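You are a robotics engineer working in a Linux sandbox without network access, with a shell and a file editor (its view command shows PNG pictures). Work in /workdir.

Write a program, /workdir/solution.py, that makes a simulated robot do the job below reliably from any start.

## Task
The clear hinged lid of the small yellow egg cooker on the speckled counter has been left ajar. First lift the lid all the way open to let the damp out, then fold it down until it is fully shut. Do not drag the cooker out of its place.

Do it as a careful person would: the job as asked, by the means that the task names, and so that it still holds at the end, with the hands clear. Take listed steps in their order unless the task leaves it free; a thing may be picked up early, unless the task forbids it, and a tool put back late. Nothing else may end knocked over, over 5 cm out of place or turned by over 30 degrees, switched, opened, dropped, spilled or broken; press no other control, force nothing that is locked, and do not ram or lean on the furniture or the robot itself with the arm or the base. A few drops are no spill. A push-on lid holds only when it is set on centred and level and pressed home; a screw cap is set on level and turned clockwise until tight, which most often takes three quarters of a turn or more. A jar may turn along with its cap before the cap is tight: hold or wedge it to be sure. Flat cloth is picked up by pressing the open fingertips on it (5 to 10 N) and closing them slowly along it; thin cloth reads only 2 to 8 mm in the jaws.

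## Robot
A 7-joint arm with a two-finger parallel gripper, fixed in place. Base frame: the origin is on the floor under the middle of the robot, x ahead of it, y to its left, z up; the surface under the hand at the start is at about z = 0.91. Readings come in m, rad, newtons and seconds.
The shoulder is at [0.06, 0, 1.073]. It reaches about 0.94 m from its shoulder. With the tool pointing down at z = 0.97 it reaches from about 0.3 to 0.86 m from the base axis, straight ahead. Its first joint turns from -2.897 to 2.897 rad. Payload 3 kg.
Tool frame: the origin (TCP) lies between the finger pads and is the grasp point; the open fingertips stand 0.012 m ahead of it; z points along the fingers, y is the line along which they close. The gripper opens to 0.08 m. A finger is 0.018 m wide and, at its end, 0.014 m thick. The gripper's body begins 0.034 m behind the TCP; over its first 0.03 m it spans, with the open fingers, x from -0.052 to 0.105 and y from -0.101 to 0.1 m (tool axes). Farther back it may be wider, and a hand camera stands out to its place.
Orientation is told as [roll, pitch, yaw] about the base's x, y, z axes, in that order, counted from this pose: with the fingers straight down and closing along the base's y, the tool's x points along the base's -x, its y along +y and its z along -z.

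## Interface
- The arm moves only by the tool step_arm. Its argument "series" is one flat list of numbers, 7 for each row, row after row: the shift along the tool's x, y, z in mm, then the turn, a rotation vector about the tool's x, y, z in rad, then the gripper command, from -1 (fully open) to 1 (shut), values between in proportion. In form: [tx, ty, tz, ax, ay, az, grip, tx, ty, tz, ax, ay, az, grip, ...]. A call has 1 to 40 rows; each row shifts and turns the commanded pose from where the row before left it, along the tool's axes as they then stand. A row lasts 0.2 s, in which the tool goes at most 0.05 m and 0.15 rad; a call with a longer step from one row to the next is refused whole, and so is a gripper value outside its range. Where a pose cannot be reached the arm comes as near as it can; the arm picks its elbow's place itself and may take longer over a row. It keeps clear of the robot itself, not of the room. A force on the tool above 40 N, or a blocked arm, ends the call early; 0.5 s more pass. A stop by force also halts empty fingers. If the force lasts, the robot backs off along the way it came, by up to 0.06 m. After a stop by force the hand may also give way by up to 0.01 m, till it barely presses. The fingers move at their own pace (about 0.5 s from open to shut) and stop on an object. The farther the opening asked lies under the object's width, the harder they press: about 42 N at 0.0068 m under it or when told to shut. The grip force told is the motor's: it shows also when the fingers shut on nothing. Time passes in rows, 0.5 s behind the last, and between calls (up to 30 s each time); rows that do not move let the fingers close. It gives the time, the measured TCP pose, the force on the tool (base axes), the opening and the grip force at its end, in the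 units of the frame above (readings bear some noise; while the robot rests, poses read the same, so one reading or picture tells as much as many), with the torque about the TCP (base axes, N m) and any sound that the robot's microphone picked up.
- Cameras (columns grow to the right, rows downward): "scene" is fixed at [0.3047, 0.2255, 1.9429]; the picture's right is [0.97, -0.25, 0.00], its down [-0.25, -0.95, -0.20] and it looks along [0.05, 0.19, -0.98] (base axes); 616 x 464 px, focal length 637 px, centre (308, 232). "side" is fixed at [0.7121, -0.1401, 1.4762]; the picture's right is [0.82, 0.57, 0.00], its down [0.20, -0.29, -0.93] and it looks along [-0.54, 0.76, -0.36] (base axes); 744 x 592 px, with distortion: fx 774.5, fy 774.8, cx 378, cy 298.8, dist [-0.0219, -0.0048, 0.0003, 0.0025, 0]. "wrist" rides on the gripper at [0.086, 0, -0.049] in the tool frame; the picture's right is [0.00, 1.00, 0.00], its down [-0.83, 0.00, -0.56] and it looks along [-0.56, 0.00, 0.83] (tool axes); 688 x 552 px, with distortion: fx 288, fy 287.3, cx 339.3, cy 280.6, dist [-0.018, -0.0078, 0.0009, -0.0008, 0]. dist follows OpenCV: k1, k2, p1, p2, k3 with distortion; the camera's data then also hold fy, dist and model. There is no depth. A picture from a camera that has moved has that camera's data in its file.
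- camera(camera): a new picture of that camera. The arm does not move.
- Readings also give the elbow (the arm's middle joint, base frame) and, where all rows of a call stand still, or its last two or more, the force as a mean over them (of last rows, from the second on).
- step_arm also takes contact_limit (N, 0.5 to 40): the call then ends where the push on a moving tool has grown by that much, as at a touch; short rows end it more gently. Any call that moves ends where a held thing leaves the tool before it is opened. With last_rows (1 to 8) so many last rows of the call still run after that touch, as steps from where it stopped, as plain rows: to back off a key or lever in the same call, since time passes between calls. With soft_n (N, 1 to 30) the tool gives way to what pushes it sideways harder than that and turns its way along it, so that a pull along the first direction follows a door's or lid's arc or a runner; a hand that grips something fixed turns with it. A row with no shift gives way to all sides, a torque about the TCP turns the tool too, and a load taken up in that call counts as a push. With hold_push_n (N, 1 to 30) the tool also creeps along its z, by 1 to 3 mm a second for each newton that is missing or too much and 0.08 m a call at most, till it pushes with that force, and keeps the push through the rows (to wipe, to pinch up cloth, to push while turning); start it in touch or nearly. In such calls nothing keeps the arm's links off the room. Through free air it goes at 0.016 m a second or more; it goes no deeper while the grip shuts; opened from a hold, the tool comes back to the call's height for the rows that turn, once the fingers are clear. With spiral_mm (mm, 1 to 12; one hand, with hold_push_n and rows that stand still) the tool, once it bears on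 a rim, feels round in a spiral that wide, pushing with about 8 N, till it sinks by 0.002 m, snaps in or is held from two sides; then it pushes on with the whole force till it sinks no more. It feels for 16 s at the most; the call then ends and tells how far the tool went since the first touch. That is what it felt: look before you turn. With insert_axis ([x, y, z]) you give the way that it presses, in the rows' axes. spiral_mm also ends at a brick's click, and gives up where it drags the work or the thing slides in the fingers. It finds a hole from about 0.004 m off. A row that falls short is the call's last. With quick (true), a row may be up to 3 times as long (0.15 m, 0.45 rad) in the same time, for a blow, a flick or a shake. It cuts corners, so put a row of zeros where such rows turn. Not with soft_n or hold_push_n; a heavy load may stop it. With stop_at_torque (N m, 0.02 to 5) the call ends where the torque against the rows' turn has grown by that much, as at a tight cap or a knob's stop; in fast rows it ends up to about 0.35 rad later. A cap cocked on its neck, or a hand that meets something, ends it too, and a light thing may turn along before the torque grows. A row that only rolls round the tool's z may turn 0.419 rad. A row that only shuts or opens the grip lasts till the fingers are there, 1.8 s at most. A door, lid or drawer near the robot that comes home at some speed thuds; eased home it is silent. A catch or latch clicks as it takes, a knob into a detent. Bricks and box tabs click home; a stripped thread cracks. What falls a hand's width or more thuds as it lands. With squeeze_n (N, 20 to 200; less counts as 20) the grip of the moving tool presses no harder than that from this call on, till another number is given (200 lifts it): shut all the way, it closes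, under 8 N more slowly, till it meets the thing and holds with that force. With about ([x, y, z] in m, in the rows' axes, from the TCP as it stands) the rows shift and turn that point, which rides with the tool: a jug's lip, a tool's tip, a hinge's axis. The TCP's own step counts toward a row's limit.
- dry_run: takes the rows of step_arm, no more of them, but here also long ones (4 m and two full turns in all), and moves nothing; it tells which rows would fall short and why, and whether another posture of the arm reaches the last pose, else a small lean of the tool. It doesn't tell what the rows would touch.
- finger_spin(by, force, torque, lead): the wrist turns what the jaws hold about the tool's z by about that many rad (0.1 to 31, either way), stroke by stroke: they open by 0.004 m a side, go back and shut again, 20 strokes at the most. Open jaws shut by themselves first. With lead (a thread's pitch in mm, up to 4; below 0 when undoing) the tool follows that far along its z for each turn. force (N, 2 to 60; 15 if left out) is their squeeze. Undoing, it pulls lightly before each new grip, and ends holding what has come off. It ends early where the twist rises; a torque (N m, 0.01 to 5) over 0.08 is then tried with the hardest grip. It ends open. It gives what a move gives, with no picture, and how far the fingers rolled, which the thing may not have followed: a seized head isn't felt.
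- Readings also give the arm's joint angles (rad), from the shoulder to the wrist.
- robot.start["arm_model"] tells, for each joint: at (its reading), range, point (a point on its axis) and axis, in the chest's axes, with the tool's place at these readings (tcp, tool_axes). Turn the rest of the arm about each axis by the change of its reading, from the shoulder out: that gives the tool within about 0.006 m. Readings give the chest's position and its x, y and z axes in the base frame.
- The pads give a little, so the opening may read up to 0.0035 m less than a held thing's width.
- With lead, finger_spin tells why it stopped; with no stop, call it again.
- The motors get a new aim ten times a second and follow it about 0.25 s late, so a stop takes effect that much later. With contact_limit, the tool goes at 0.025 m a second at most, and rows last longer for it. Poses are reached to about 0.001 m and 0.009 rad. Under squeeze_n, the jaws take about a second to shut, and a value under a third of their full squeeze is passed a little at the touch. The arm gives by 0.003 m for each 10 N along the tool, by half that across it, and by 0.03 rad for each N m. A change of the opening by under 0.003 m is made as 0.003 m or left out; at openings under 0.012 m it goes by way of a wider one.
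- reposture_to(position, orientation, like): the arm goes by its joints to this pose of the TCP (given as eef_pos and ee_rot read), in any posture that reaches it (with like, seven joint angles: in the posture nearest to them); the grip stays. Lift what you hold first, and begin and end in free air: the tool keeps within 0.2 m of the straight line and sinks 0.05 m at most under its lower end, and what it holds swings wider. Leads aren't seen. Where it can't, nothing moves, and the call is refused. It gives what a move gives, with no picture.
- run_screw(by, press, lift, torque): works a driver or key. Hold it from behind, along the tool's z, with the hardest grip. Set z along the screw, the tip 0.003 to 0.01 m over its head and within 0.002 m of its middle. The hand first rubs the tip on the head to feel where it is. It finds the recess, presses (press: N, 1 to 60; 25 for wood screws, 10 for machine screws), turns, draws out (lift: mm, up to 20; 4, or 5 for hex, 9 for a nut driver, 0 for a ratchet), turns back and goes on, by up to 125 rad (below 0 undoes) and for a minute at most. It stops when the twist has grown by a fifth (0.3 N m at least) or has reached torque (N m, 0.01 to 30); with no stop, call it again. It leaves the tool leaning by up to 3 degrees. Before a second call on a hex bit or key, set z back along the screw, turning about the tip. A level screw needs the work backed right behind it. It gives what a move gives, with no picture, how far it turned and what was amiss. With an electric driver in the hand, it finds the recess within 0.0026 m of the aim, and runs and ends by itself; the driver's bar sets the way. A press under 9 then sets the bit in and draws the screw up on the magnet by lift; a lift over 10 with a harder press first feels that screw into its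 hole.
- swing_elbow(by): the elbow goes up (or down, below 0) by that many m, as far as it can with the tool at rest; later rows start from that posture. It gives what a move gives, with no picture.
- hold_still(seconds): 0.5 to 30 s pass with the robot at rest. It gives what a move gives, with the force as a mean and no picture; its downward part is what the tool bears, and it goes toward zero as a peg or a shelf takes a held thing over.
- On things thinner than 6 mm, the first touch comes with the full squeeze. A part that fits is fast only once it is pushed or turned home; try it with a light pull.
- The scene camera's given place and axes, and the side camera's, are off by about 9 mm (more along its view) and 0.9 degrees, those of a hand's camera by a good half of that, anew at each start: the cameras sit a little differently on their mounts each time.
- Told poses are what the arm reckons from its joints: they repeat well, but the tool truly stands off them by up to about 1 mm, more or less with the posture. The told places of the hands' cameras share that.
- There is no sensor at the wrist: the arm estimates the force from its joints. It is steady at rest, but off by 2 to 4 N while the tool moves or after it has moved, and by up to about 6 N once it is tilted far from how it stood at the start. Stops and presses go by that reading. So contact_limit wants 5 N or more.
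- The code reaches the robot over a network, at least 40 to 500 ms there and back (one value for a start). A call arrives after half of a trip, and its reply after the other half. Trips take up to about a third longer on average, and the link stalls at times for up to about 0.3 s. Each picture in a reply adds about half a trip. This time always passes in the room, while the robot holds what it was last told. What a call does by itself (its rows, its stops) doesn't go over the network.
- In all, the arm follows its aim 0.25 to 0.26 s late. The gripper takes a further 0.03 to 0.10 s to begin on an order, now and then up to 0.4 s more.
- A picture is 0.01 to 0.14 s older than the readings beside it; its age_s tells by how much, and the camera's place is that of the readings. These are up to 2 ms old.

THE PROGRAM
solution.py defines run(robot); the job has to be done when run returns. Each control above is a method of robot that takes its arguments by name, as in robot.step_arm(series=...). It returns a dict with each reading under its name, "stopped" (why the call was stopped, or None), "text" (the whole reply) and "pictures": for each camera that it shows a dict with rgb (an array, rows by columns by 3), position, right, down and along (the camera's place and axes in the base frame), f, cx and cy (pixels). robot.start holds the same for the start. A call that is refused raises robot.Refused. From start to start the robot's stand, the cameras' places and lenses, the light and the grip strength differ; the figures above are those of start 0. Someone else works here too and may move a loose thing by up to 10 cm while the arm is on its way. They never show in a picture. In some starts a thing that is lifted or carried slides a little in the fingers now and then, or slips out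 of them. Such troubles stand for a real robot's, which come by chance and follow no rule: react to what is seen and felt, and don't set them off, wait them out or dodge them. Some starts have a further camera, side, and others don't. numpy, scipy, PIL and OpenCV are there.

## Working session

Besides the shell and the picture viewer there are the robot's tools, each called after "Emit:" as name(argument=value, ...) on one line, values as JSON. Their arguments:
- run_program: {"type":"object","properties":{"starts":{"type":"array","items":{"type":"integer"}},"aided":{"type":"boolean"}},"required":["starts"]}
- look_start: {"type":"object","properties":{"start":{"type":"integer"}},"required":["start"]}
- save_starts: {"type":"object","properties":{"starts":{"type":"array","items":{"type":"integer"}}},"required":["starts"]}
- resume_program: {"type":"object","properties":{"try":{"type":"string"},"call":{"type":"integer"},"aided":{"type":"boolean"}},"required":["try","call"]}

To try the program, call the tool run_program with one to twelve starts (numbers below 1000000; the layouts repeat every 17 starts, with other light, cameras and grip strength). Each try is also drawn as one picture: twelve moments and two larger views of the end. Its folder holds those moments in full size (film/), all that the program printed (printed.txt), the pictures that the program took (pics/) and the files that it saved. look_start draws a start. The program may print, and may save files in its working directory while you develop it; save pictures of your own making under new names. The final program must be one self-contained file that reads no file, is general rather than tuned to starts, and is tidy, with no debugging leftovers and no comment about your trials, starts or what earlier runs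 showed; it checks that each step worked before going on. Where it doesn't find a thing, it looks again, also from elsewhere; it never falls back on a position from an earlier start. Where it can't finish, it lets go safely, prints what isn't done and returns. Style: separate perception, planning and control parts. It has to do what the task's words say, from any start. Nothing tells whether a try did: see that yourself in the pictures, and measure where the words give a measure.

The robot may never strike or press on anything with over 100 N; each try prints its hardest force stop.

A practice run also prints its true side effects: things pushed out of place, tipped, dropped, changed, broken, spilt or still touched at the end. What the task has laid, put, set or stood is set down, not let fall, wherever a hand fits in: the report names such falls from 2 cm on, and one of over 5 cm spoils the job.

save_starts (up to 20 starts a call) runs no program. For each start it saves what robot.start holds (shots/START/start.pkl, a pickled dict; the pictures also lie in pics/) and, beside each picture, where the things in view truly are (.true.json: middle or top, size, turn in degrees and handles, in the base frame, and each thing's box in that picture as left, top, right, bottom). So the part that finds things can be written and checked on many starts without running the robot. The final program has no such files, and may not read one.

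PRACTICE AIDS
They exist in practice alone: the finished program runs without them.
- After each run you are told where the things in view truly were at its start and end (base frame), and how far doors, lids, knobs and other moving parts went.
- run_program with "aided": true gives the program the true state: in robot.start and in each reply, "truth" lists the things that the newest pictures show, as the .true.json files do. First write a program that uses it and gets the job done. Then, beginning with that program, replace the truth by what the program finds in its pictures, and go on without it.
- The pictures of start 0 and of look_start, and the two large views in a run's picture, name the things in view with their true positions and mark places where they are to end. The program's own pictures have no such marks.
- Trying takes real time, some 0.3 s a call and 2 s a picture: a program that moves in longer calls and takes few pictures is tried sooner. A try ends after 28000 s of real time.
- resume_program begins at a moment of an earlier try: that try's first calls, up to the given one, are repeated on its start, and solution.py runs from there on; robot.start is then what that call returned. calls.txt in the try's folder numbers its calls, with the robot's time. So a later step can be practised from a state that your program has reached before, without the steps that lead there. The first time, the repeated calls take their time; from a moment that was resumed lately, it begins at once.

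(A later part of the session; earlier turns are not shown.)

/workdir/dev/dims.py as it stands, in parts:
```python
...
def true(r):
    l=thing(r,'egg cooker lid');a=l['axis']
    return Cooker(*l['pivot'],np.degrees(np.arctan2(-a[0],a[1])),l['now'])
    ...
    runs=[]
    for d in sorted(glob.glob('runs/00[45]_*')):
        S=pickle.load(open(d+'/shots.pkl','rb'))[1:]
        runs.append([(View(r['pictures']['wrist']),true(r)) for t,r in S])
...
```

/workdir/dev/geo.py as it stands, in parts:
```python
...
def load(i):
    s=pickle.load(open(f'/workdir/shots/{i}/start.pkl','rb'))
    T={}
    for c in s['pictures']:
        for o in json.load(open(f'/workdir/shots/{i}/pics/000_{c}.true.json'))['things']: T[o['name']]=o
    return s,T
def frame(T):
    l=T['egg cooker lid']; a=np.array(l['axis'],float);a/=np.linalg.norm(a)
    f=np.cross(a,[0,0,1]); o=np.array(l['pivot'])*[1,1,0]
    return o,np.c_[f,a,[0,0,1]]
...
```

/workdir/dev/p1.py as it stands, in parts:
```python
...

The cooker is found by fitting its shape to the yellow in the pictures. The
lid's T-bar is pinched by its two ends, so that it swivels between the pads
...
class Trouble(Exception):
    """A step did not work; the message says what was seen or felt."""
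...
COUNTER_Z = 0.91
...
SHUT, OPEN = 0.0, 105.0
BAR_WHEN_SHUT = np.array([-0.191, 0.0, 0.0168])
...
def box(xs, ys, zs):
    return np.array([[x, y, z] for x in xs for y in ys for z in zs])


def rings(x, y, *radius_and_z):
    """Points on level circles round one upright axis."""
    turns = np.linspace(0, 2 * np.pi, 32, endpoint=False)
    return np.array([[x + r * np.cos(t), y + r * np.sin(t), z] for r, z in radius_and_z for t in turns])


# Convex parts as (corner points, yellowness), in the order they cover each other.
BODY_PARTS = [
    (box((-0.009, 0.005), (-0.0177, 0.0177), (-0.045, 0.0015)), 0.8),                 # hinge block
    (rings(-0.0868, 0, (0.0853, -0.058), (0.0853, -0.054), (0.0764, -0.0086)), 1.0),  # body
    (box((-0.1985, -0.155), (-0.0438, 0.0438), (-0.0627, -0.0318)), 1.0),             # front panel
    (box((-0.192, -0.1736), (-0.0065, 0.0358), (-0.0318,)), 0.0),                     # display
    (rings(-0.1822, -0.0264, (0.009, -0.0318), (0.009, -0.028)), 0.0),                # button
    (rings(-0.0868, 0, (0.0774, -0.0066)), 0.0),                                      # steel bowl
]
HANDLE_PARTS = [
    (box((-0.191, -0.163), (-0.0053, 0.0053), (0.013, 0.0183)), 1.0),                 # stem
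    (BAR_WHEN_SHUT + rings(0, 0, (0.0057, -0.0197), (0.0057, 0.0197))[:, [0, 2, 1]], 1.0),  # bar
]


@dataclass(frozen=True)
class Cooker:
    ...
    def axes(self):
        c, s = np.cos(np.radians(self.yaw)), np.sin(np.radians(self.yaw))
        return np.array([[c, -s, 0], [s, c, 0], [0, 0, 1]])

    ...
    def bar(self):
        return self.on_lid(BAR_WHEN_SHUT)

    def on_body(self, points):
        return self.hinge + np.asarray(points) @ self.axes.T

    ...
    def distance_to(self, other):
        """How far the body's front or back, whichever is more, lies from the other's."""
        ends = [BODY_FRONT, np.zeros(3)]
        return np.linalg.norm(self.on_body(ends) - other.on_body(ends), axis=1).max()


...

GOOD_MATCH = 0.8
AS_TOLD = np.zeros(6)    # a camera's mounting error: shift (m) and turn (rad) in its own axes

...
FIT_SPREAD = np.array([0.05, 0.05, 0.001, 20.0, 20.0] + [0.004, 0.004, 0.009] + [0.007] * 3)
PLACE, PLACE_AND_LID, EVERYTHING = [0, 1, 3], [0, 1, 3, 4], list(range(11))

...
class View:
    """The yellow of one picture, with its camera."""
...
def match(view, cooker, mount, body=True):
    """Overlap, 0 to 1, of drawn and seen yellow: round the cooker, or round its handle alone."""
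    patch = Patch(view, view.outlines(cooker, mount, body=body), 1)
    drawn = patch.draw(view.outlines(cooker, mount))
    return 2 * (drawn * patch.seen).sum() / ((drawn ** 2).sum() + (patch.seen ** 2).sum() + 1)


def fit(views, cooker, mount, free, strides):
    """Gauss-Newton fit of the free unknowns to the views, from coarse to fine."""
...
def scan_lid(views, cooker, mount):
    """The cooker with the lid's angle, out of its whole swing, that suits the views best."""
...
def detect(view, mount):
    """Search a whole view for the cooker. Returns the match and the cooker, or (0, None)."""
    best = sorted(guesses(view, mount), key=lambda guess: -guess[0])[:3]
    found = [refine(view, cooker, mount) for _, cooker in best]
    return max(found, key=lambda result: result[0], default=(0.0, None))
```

View /workdir/dev/z2.png

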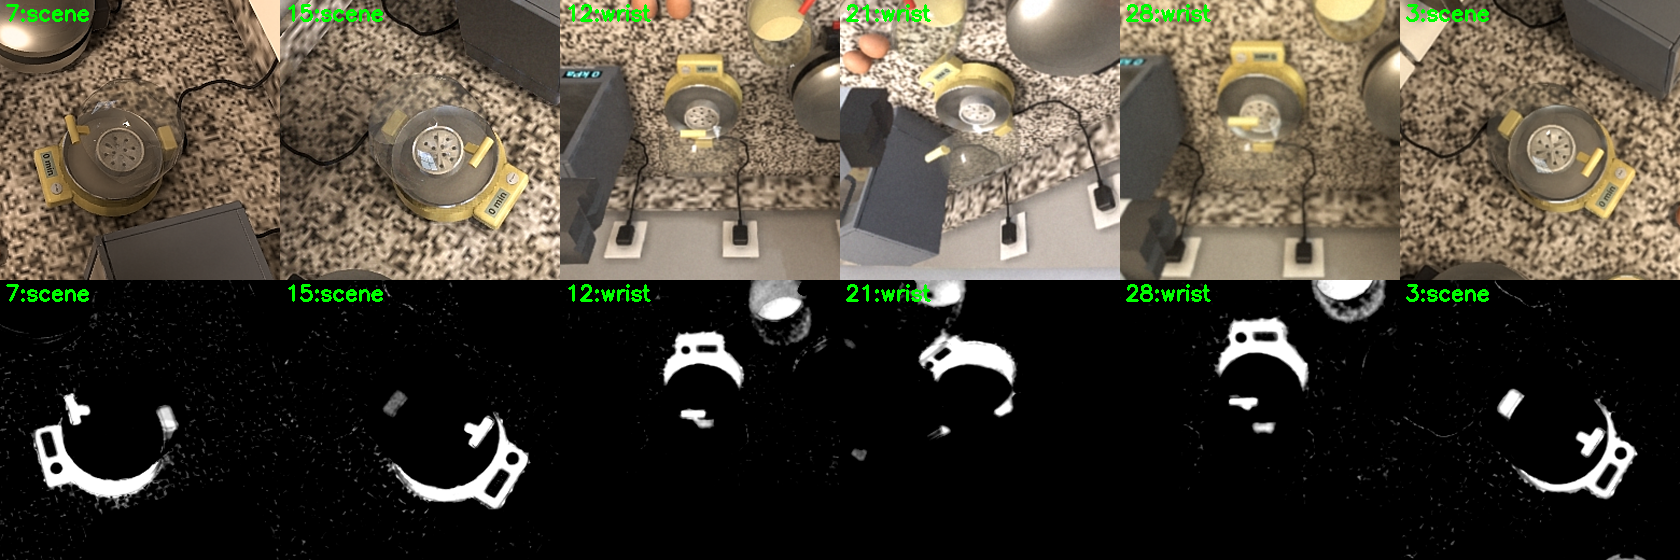

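```bash
cd /workdir; python3 - <<'E'
s=open('dev/p1.py').read()
a=s.index("BODY_PARTS = [");b=s.index("@dataclass")
s=s[:a]+"""BODY_PARTS = [
    (box((-0.0092, 0.005), (-0.018, 0.018), (-0.045, 0.0014)), 0.8),        # hinge block
    (rings(-0.0868, 0, (0.0855, -0.0568), (0.0762, -0.0087)), 1.0),         # body
    (box((-0.1983, -0.155), (-0.044, 0.044), (-0.0627, -0.0318)), 1.0),     # front panel
    (box((-0.1915, -0.174), (-0.0062, 0.0353), (-0.0318,)), 0.0),           # display
    (rings(-0.1821, -0.0265, (0.009, -0.0318), (0.009, -0.028)), 0.0),      # button
    (rings(-0.0868, 0, (0.0772, -0.0067)), 0.0),                            # steel bowl
]
HANDLE_PARTS = [
    (box((-0.191, -0.163), (-0.0054, 0.0054), (0.013, 0.0183)), 1.0),                   # stem
    (BAR_WHEN_SHUT + rings(0, 0, (0.0057, -0.02), (0.0057, 0.02))[:, [0, 2, 1]], 1.0),  # bar
]


"""+s[b:]
open('dev/p1.py','w').write(s)
E
cat > dev/acc.py <<'E'
from dims import *
def rep(k,t): return f'bar{(t.axes.T@(k.bar-t.bar)*1000).round(1)} hinge{(t.axes.T@(k.hinge-t.hinge)*1000).round(1)} lid{k.lid-t.lid:+.1f}'
for k,d in enumerate(sorted(glob.glob('runs/00[45]_*'))):
    S={t:(View(r['pictures']['wrist']),true(r)) for t,r in pickle.load(open(d+'/shots.pkl','rb'))[1:]}
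    V=lambda *n:[S[x][0] for x in n]
    t0=time.time();_,c=detect(S['v0'][0],AS_TOLD)
    c,m=fit(V('v0','v1','v2'),c,AS_TOLD,EVERYTHING,(6,3,2));print(k,'3v',rep(c,S['v0'][1]),end=' | ')
    c,m=fit(V('v0','v1','v2','pre'),c,m,EVERYTHING,(3,2));print('4v',rep(c,S['v0'][1]),round(time.time()-t0,1))
    o,_=fit(V('open','pre2'),scan_lid(V('open','pre2'),c,m),m,PLACE_AND_LID,(3,2,1));print('   open',rep(o,S['open'][1]),end=' | ')
    s,_=fit(V('shut','end'),scan_lid(V('shut','end'),c,m),m,PLACE_AND_LID,(3,2,1));print('shut',rep(s,S['shut'][1]))
    print('   ',[(round(float(match(S[n][0],x,m)),2),round(float(match(S[n][0],x,m,False)),2)) for n,x in [('v1',c),('v2',c),('pre',c),('open',o),('pre2',o),('shut',s)]])
E
python3 dev/acc.py
```

```text
0 3v bar[-0.2  0.5  1.4] hinge[-0.8  0.7  0.6] lid+0.3 | 4v bar[-0.2  0.5  0.9] hinge[-0.3  0.9  0.9] lid+0.0 1.0
   open bar[1.  0.2 0.7] hinge[ 0.5 -0.1  0.9] lid+0.2 | shut bar[ 0.1 -0.2  0.8] hinge[0.1 0.4 0.9] lid-0.0
    [(0.99, 0.97), (0.98, 0.99), (0.99, 1.0), (0.99, 0.99), (0.99, 0.99), (0.98, 0.98)]
1 3v bar[0.7 0.1 1.4] hinge[0.  2.1 0.4] lid+0.4 | 4v bar[0.8 0.5 1.6] hinge[0.4 1.7 1.1] lid+0.2 1.0
   open bar[-1.2  0.4  1.8] hinge[0.7 0.  1.1] lid-0.6 | shut bar[0.9 0.9 1.7] hinge[0.9 2.4 1.1] lid+0.2
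    [(0.99, 0.98), (0.99, 0.98), (0.99, 1.0), (0.99, 0.98), (0.98, 0.99), (0.99, 1.0)]
2 3v bar[-0.2  0.6  0.9] hinge[-0.7  1.8  0.2] lid+0.2 | 4v bar[-0.1  0.7  0.8] hinge[-0.1  1.9  0.8] lid-0.0 1.0
   open bar[1.1 0.6 0.4] hinge[0.1 0.6 0.8] lid+0.3 | shut bar[-0.6  0.7  0.7] hinge[-0.5  2.3  0.8] lid-0.0
    [(0.99, 0.97), (0.99, 0.99), (0.99, 1.0), (0.99, 0.99), (0.99, 0.99), (0.99, 1.0)]
3 3v bar[-0.6 -0.4  0.9] hinge[-1.4  0.5 -0.1] lid+0.4 | 4v bar[-0.6 -0.2  0.9] hinge[-1.   0.6  0.3] lid+0.2 1.0
   open bar[ 0.  -1.   0.1] hinge[-0.7 -0.9  0.3] lid+0.2 | shut bar[-0.1  0.2  0.8] hinge[-0.2  0.6  0.3] lid+0.1
    [(0.99, 0.97), (0.99, 0.98), (0.99, 1.0), (0.99, 0.99), (0.97, 0.97), (0.99, 1.0)]
4 3v bar[-0.1  0.1  1. ] hinge[-0.8  0.7  0. ] lid+0.4 | 4v bar[-0.1  0.1  1.4] hinge[-0.4  0.6  0.9] lid+0.2 1.0
   open bar[ 0.8 -0.7  1. ] hinge[ 1.  -0.3  0.9] lid-0.1 | shut bar[ 0.7 -0.2  0.9] hinge[0.7 0.2 0.9] lid-0.0
    [(0.99, 0.98), (0.98, 0.98), (0.99, 1.0), (0.99, 0.98), (0.98, 0.98), (0.99, 0.99)]
5 3v bar[ 0.4 -2.3  1.7] hinge[-0.6 -1.3  0.3] lid+0.5 | 4v bar[ 0.5 -2.   1.7] hinge[ 0.1 -1.   1.1] lid+0.2 1.0
   open bar[-0.2 -2.5  1.1] hinge[-0.3 -2.5  1.1] lid+0.0 | shut bar[ 0.9 -1.9  1.4] hinge[ 0.9 -1.2  1.1] lid+0.1
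    [(0.99, 0.98), (0.98, 0.96), (0.99, 1.0), (0.99, 0.99), (0.98, 0.99), (0.98, 0.99)]
6 3v bar[1.5 0.2 0.9] hinge[1.2 1.3 0.4] lid+0.2 | 4v bar[1.6 0.4 1.1] hinge[1.6 1.2 1.1] lid-0.0 0.9
   open bar[ 1.6 -0.6  1.2] hinge[ 1.9 -0.2  1.1] lid-0.1 | shut bar[ 1.1 -0.1  0.9] hinge[1.1 2.2 1.1] lid-0.1
    [(0.99, 0.99), (0.99, 0.99), (0.99, 1.0), (0.99, 0.98), (0.99, 0.99), (0.99, 1.0)]
7 3v bar[-1.5 -0.8  0.6] hinge[-2.   0.  -0.1] lid+0.3 | 4v bar[-1.3 -0.6  0.8] hinge[-1.7  0.1  0.3] lid+0.2 1.1
   open bar[-0.5 -0.4 -0.1] hinge[-1.6 -0.6  0.3] lid+0.4 | shut bar[-0.9  0.   0.8] hinge[-0.9  0.1  0.3] lid+0.2
    [(0.98, 0.95), (0.98, 0.99), (0.99, 1.0), (0.99, 0.98), (0.98, 0.98), (0.98, 0.99)]
```

```bash
cd /workdir; cat > dev/p2.py <<'E'


def fit_together(views, cooker, mount):
    """Fit the cooker and the camera's mount to wrist views, all of which have to agree."""
    cooker, mount = fit(views, cooker, mount, EVERYTHING, (6, 3, 2))
    for view in views:
        alone, _ = fit([view], cooker, mount, PLACE, (3, 2))
        if match(view, cooker, mount) < FAIR_MATCH or np.linalg.norm(alone.bar - cooker.bar) > 0.005:
            raise Trouble("the pictures disagree on where the cooker stands")
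    if np.median([match(view, cooker, mount, body=False) for view in views]) < FAIR_MATCH:
        raise Trouble("the lid's handle does not show clearly")
    return cooker, mount


# ---------------------------------------------------------------------------
# Planning. A pose is (TCP position, tool axes as columns) in the base frame.
# ---------------------------------------------------------------------------

FINGERS_DOWN = np.diag([-1.0, 1.0, -1.0])
STAND_OFF = 0.04        # from the bar, before gripping and after letting go
INWARD = 0.0012         # an arc this much too tight keeps the light cooker on its feet
ARC_STEP = 2.5          # degrees of lid per row
ARC_LEG = 25.0          # degrees of lid between checks of the grip


def tool_axes(heading, lean):
    """Fingers down, then leaned forward along the heading; they close across it."""
    return Rotation.from_euler("yz", [-lean, heading], degrees=True).as_matrix() @ FINGERS_DOWN


def search_poses(position):
    """Drawn-in poses that uncover the counter for the scene camera and sweep the wrist camera."""
    bearing = np.degrees(np.arctan2(position[1], position[0]))
    for heading in bearing + np.array([0, -30, 30]):
        turn = np.radians(heading)
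        yield np.array([0.36 * np.cos(turn), 0.36 * np.sin(turn), COUNTER_Z + 0.42]), tool_axes(heading, 0)


def front_pose(cooker):
    """Above and before the cooker, clear of the lid at any angle."""
    return cooker.on_body([-0.23, 0, 0.25]), tool_axes(cooker.yaw, 25)


def side_poses(cooker):
    return [(cooker.on_body([-0.22, 0.095 * side, 0.22]), tool_axes(cooker.yaw - 35 * side, 12))
            for side in (-1, 1)]


def bar_pose(cooker, lid, stand_off=0.0, inward=0.0):
    """The pads at the bar's ends with the lid at that angle.

    The hand is steep over the shut lid, to keep its camera off things lying in
    front, and leans more as the lid opens, to reach in under the wall cabinets.
    """
    reach = np.linalg.norm(replace(cooker, lid=OPEN).bar[:2])
    lean = np.interp(lid, [SHUT, OPEN], [15, np.interp(reach, [0.9, 0.98], [45, 60])])
    axes = tool_axes(cooker.yaw, lean)
    spoke = replace(cooker, lid=lid).bar - cooker.hinge
    return cooker.hinge + spoke * (1 - inward / np.linalg.norm(spoke)) - stand_off * axes[:, 2], axes


def stages(start, end, most):
    """Even steps of at most that size, from just after start up to end."""
    return np.linspace(start, end, max(1, int(np.ceil(abs(end - start) / most))) + 1)[1:]


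def rows_through(start, poses, shift):
    """Rows of (shift in mm, turn) in the tool's own axes that lead straight through the poses."""
    position, axes = start
    rows = []
    for goal, goal_axes in poses:
        way, turn = goal - position, Rotation.from_matrix(axes.T @ goal_axes).as_rotvec()
        count = int(np.ceil(max(np.linalg.norm(way) / shift, np.linalg.norm(turn) / 0.11, 1)))
        for _ in range(count):
            rows.append(np.r_[1000 * axes.T @ way, turn] / count)
            axes = axes @ Rotation.from_rotvec(turn / count).as_matrix()
        position = goal
    return rows


# ---------------------------------------------------------------------------
# Control
# ---------------------------------------------------------------------------

STILL = np.zeros(6)
SQUEEZE_N = 20
SEATED_N = 5.0                  # rise of the force that tells that the lid is down
BAR_IN_JAWS = (0.035, 0.058)    # openings that mean the bar is held by its ends
ROUNDS = 10


class Arm:
    """Moves the tool to poses in the base frame and keeps track of the commanded one."""

    def __init__(self, robot):
        self.robot = robot
        self.reading = robot.start
        self.aim = self.pose
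        self.grip = -1.0

    @property
    def pose(self):
        turn = Rotation.from_euler("xyz", self.reading["ee_rot"]).as_matrix()
        return np.array(self.reading["eef_pos"], float), turn @ FINGERS_DOWN

    @property
    def upward_force(self):
        return self.reading["wrist_force"][2]

    @property
    def opening(self):
        return self.reading["opening"]

    def is_at(self, pose, within):
        position, axes = self.pose
        return (np.linalg.norm(position - pose[0]) < within
                and Rotation.from_matrix(axes.T @ pose[1]).magnitude() < 0.06)

    def send(self, rows, **options):
        for first in range(0, len(rows), 40):
            series = [float(value) for row in rows[first:first + 40] for value in (*row, self.grip)]
            try:
                self.reading = self.robot.step_arm(series=series, **options)
                stopped = self.reading["stopped"]
            except self.robot.Refused as refusal:
                stopped = f"refused ({refusal})"
            if stopped:
                self.aim = self.pose
                raise Trouble(f"the arm stopped: {stopped}")

    def move(self, poses, shift=0.025, **options):
        rows = rows_through(self.aim, poses, shift)
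        self.aim = poses[-1]
        self.send(rows + [STILL], **options)

    def go(self, *poses, **options):
        """Move through free air and make sure of arriving."""
        self.move(poses, **options)
        if not self.is_at(poses[-1], 0.0025):
            self.aim = self.pose
            self.move(poses[-1:], **options)
        if not self.is_at(poses[-1], 0.005):
            self.aim = self.pose
            raise Trouble("the arm does not reach its pose")

    def set_grip(self, grip):
        self.grip = grip
        self.send([STILL] * 3, squeeze_n=SQUEEZE_N)


class Lookout:
    """Carries the camera about and keeps the latest estimate of the cooker."""

    def __init__(self, robot, arm):
        self.robot, self.arm = robot, arm
        self.cooker = None
        self.mount = AS_TOLD

    def view(self, camera="wrist"):
        return View(self.robot.camera(camera=camera)["pictures"][camera])

    def sightings(self):
        """Rough finds of the cooker: as last seen, from where the arm is, then from elsewhere."""
        if self.cooker:
            yield self.cooker
        for pose in [self.arm.aim, *search_poses(self.robot.start["eef_pos"])]:
            self.arm.go(pose)
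            finds = [detect(self.view("scene"), AS_TOLD), detect(self.view(), self.mount)]
            score, cooker = max(finds, key=lambda find: find[0])
            if score > GOOD_MATCH:
                yield cooker

    def face_cooker(self):
        """Bring the hand before the cooker and return the view that shows it there."""
        for rough in self.sightings():
            self.arm.go(front_pose(rough))
            view = self.view()
            score, cooker = detect(view, self.mount)
            if score > GOOD_MATCH:
                self.cooker = cooker
                return view
        raise Trouble("the egg cooker is nowhere to be seen")

    def measure(self):
        """Measure cooker and lid from three sides and close up; the hand ends before the bar."""
        views = [self.face_cooker()]
        for pose in side_poses(self.cooker):
            self.arm.go(pose)
            views.append(self.view())
        cooker, mount = fit(views, self.cooker, self.mount, ALL_BUT_LID, (10, 6))
        cooker, mount = fit_together(views, scan_lid(views, cooker, mount), mount)
        self.arm.go(front_pose(cooker))
        self.arm.go(bar_pose(cooker, cooker.lid, STAND_OFF), shift=0.012)
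        self.cooker, self.mount = fit_together(views + [self.view()], cooker, mount)
        return self.cooker


class Swing:
    """One grip of the bar and one swing of the lid."""

    def __init__(self, arm, cooker):
        self.arm, self.cooker, self.lid = arm, cooker, cooker.lid

    def carry_out(self, motion):
        try:
            self.arm.go(bar_pose(self.cooker, self.lid), shift=0.005, contact_limit=10)
            self.arm.set_grip(1.0)
            self.check_hold()
            motion(self)
        finally:
            self.let_go()

    def check_hold(self):
        if not BAR_IN_JAWS[0] < self.arm.opening < BAR_IN_JAWS[1]:
            raise Trouble(f"the handle is not in the jaws (opening {1000 * self.arm.opening:.0f} mm)")

    def turn_to(self, goal, shift=0.01):
        for leg_end in stages(self.lid, goal, ARC_LEG):
            arc = [bar_pose(self.cooker, lid, inward=INWARD) for lid in stages(self.lid, leg_end, ARC_STEP)]
            self.arm.move(arc, shift, contact_limit=25)
            self.lid = leg_end
            self.check_hold()
            if not self.arm.is_at(arc[-1], 0.012):
                raise Trouble("the hand falls short of the lid's arc")

    def lift_open(self):
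        """Go a touch past the stop, so that the lid surely meets it, then ease off."""
        self.turn_to(OPEN - 3)
        self.turn_to(OPEN + 1.8, shift=0.003)
        self.turn_to(OPEN + 0.6, shift=0.002)

    def fold_shut(self):
        """Ease the lid onto its rim and press until the rim is felt."""
        self.turn_to(SHUT + 4)
        unloaded = self.arm.upward_force
        for past in (0.8, 1.3, 1.8, 2.3, 2.8):
            self.turn_to(SHUT - past, shift=0.0015)
            if self.arm.upward_force - unloaded > SEATED_N:
                break

    def let_go(self):
        self.arm.set_grip(-1.0)
        if self.arm.opening < BAR_IN_JAWS[1]:
            raise Trouble("the jaws do not open")
        position, axes = self.arm.aim
        self.arm.move([(position - STAND_OFF * axes[:, 2], axes)], shift=0.01)


# What is to be done, the lid's angle for it, how near it has to be seen, and the motion.
STEPS = [
    ("lift the lid all the way open", OPEN, 1.5, Swing.lift_open),
    ("fold the lid fully shut", SHUT, 1.0, Swing.fold_shut),
]


def run(robot):
    arm = Arm(robot)
    lookout = Lookout(robot, arm)
    steps = list(STEPS)
    first_seen = None
    for rounds_left in reversed(range(ROUNDS)):
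        try:
            if arm.opening < BAR_IN_JAWS[1]:
                arm.set_grip(-1.0)
            cooker = lookout.measure()
            first_seen = first_seen or cooker
            name, angle, tolerance, _ = steps[0]
            if abs(np.clip(cooker.lid, SHUT, OPEN) - angle) < tolerance:
                print(f"Done: {name} (lid seen at {cooker.lid:.1f} degrees, "
                      f"cooker {1000 * cooker.distance_to(first_seen):.0f} mm from where it was first measured).")
                steps.pop(0)
            if not steps or not rounds_left:
                break
            Swing(arm, cooker).carry_out(steps[0][3])
        except Trouble as trouble:
            print(f"Trouble: {trouble}.")
    try:
        if lookout.cooker:
            arm.go(front_pose(lookout.cooker))
    except Trouble as trouble:
        print(f"Not done: take the hand clear ({trouble}).")
    for name, *_ in steps:
        print(f"Not done: {name}.")
E
python3 - <<'E'
s=open('/workdir/dev/p1.py').read()
s=s.replace("GOOD_MATCH = 0.8\n","GOOD_MATCH, FAIR_MATCH = 0.8, 0.65\n").replace("PLACE, PLACE_AND_LID, EVERYTHING = [0, 1, 3], [0, 1, 3, 4], list(range(11))","PLACE = [0, 1, 3]\nPLACE_AND_LID = [0, 1, 3, 4]\nALL_BUT_LID = [0, 1, 2, 3, 5, 6, 7, 8, 9, 10]\nEVERYTHING = list(range(11))")
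open('/workdir/dev/p1.py','w').write(s)
E
cat dev/p1.py dev/p2.py > solution.py; python3 -c "import runpy;runpy.run_path('solution.py')"
```

```text
(no output)
```

Emit:
run_program(starts=[21])

```text
start 21: the program ran to its end; ended at 109 s after 52 calls; force stops 0; side effects: none; picture: runs/007_start21/film.png
truly, at the start (base frame, m): egg cooker lid middle [0.455, 0.483, 1.066], turned to 30.0 degrees (shut 0.0, open 105.0); soda maker gas button middle [-0.049, 0.884, 1.257], slid to -0.0 (shut 0.0, open 0.01); waffle iron lid middle [0.194, 0.618, 1.001], turned to -0.0 degrees (shut 0.0, open 100.0); waffle iron switch middle [0.122, 0.511, 0.931], slid to -0.0 (shut 0.0, open 0.012); batter jug middle [0.158, 0.403, 0.975], turned -165.0 degrees; soda maker door middle [-0.09, 0.838, 1.063], turned to 0.0 degrees (shut 0.0, open 110.0); soda flask middle [0.057, 0.778, 1.012], turned -45.0 degrees; waffle iron middle [0.197, 0.621, 0.951], turned -45.0 degrees
truly, at the end (base frame, m): egg cooker lid middle [0.428, 0.457, 1.026], turned to -0.0 degrees (shut 0.0, open 105.0); egg cooker start button middle [0.384, 0.373, 0.948], slid to -0.0 (shut 0.0, open 0.003); jar sealer door middle [0.547, 0.215, 1.066], turned to 0.0 degrees (shut 0.0, open 110.0); egg middle [0.293, 0.279, 0.931], turned -135.0 degrees; batter jug middle [0.158, 0.403, 0.975], turned -165.0 degrees; egg middle [0.336, 0.237, 0.931], turned -135.0 degrees; egg cooker middle [0.426, 0.454, 0.945], turned -44.0 degrees; jar sealer middle [0.608, 0.283, 1.035], turned -45.0 degrees; waffle iron lid middle [0.194, 0.618, 1.001], turned to -0.0 degrees (shut 0.0, open 100.0); waffle iron switch middle [0.122, 0.511, 0.931], slid to -0.0 (shut 0.0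, open 0.012); waffle iron middle [0.197, 0.621, 0.951], turned -45.0 degrees; jar sealer seal button middle [0.586, 0.183, 0.947], slid to -0.0 (shut 0.0, open 0.003)
truly, parts that move: egg cooker lid turns from 0 (shut) to 105 (open) degrees: 30 at the start, -0 to 105 on the way, -0 at the end; soda maker gas button slides from 0 (shut) to 10 (open) mm: -0 at the start, -0 to -0 on the way, -0 at the end; waffle iron lid turns from 0 (shut) to 100 (open) degrees: -0 at the start, -0 to -0 on the way, -0 at the end; waffle iron switch slides from 0 (shut) to 12 (open) mm: -0 at the start, -0 to -0 on the way, -0 at the end; soda maker door turns from 0 (shut) to 110 (open) degrees: 0 at the start, 0 to 0 on the way, 0 at the end; egg cooker start button slides from 0 (shut) to 3 (open) mm: -0 at the start, -0 to -0 on the way, -0 at the end; jar sealer door turns from 0 (shut) to 110 (open) degrees: 0 at the start, 0 to 0 on the way, 0 at the end; jar sealer seal button slides from 0 (shut) to 3 (open) mm: -0 at the start, -0 to -0 on the way, -0 at the end
Done: lift the lid all the way open (lid seen at 105.9 degrees, cooker 1 mm from where it was first measured).
Done: fold the lid fully shut (lid seen at 0.1 degrees, cooker 2 mm from where it was first measured).
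```

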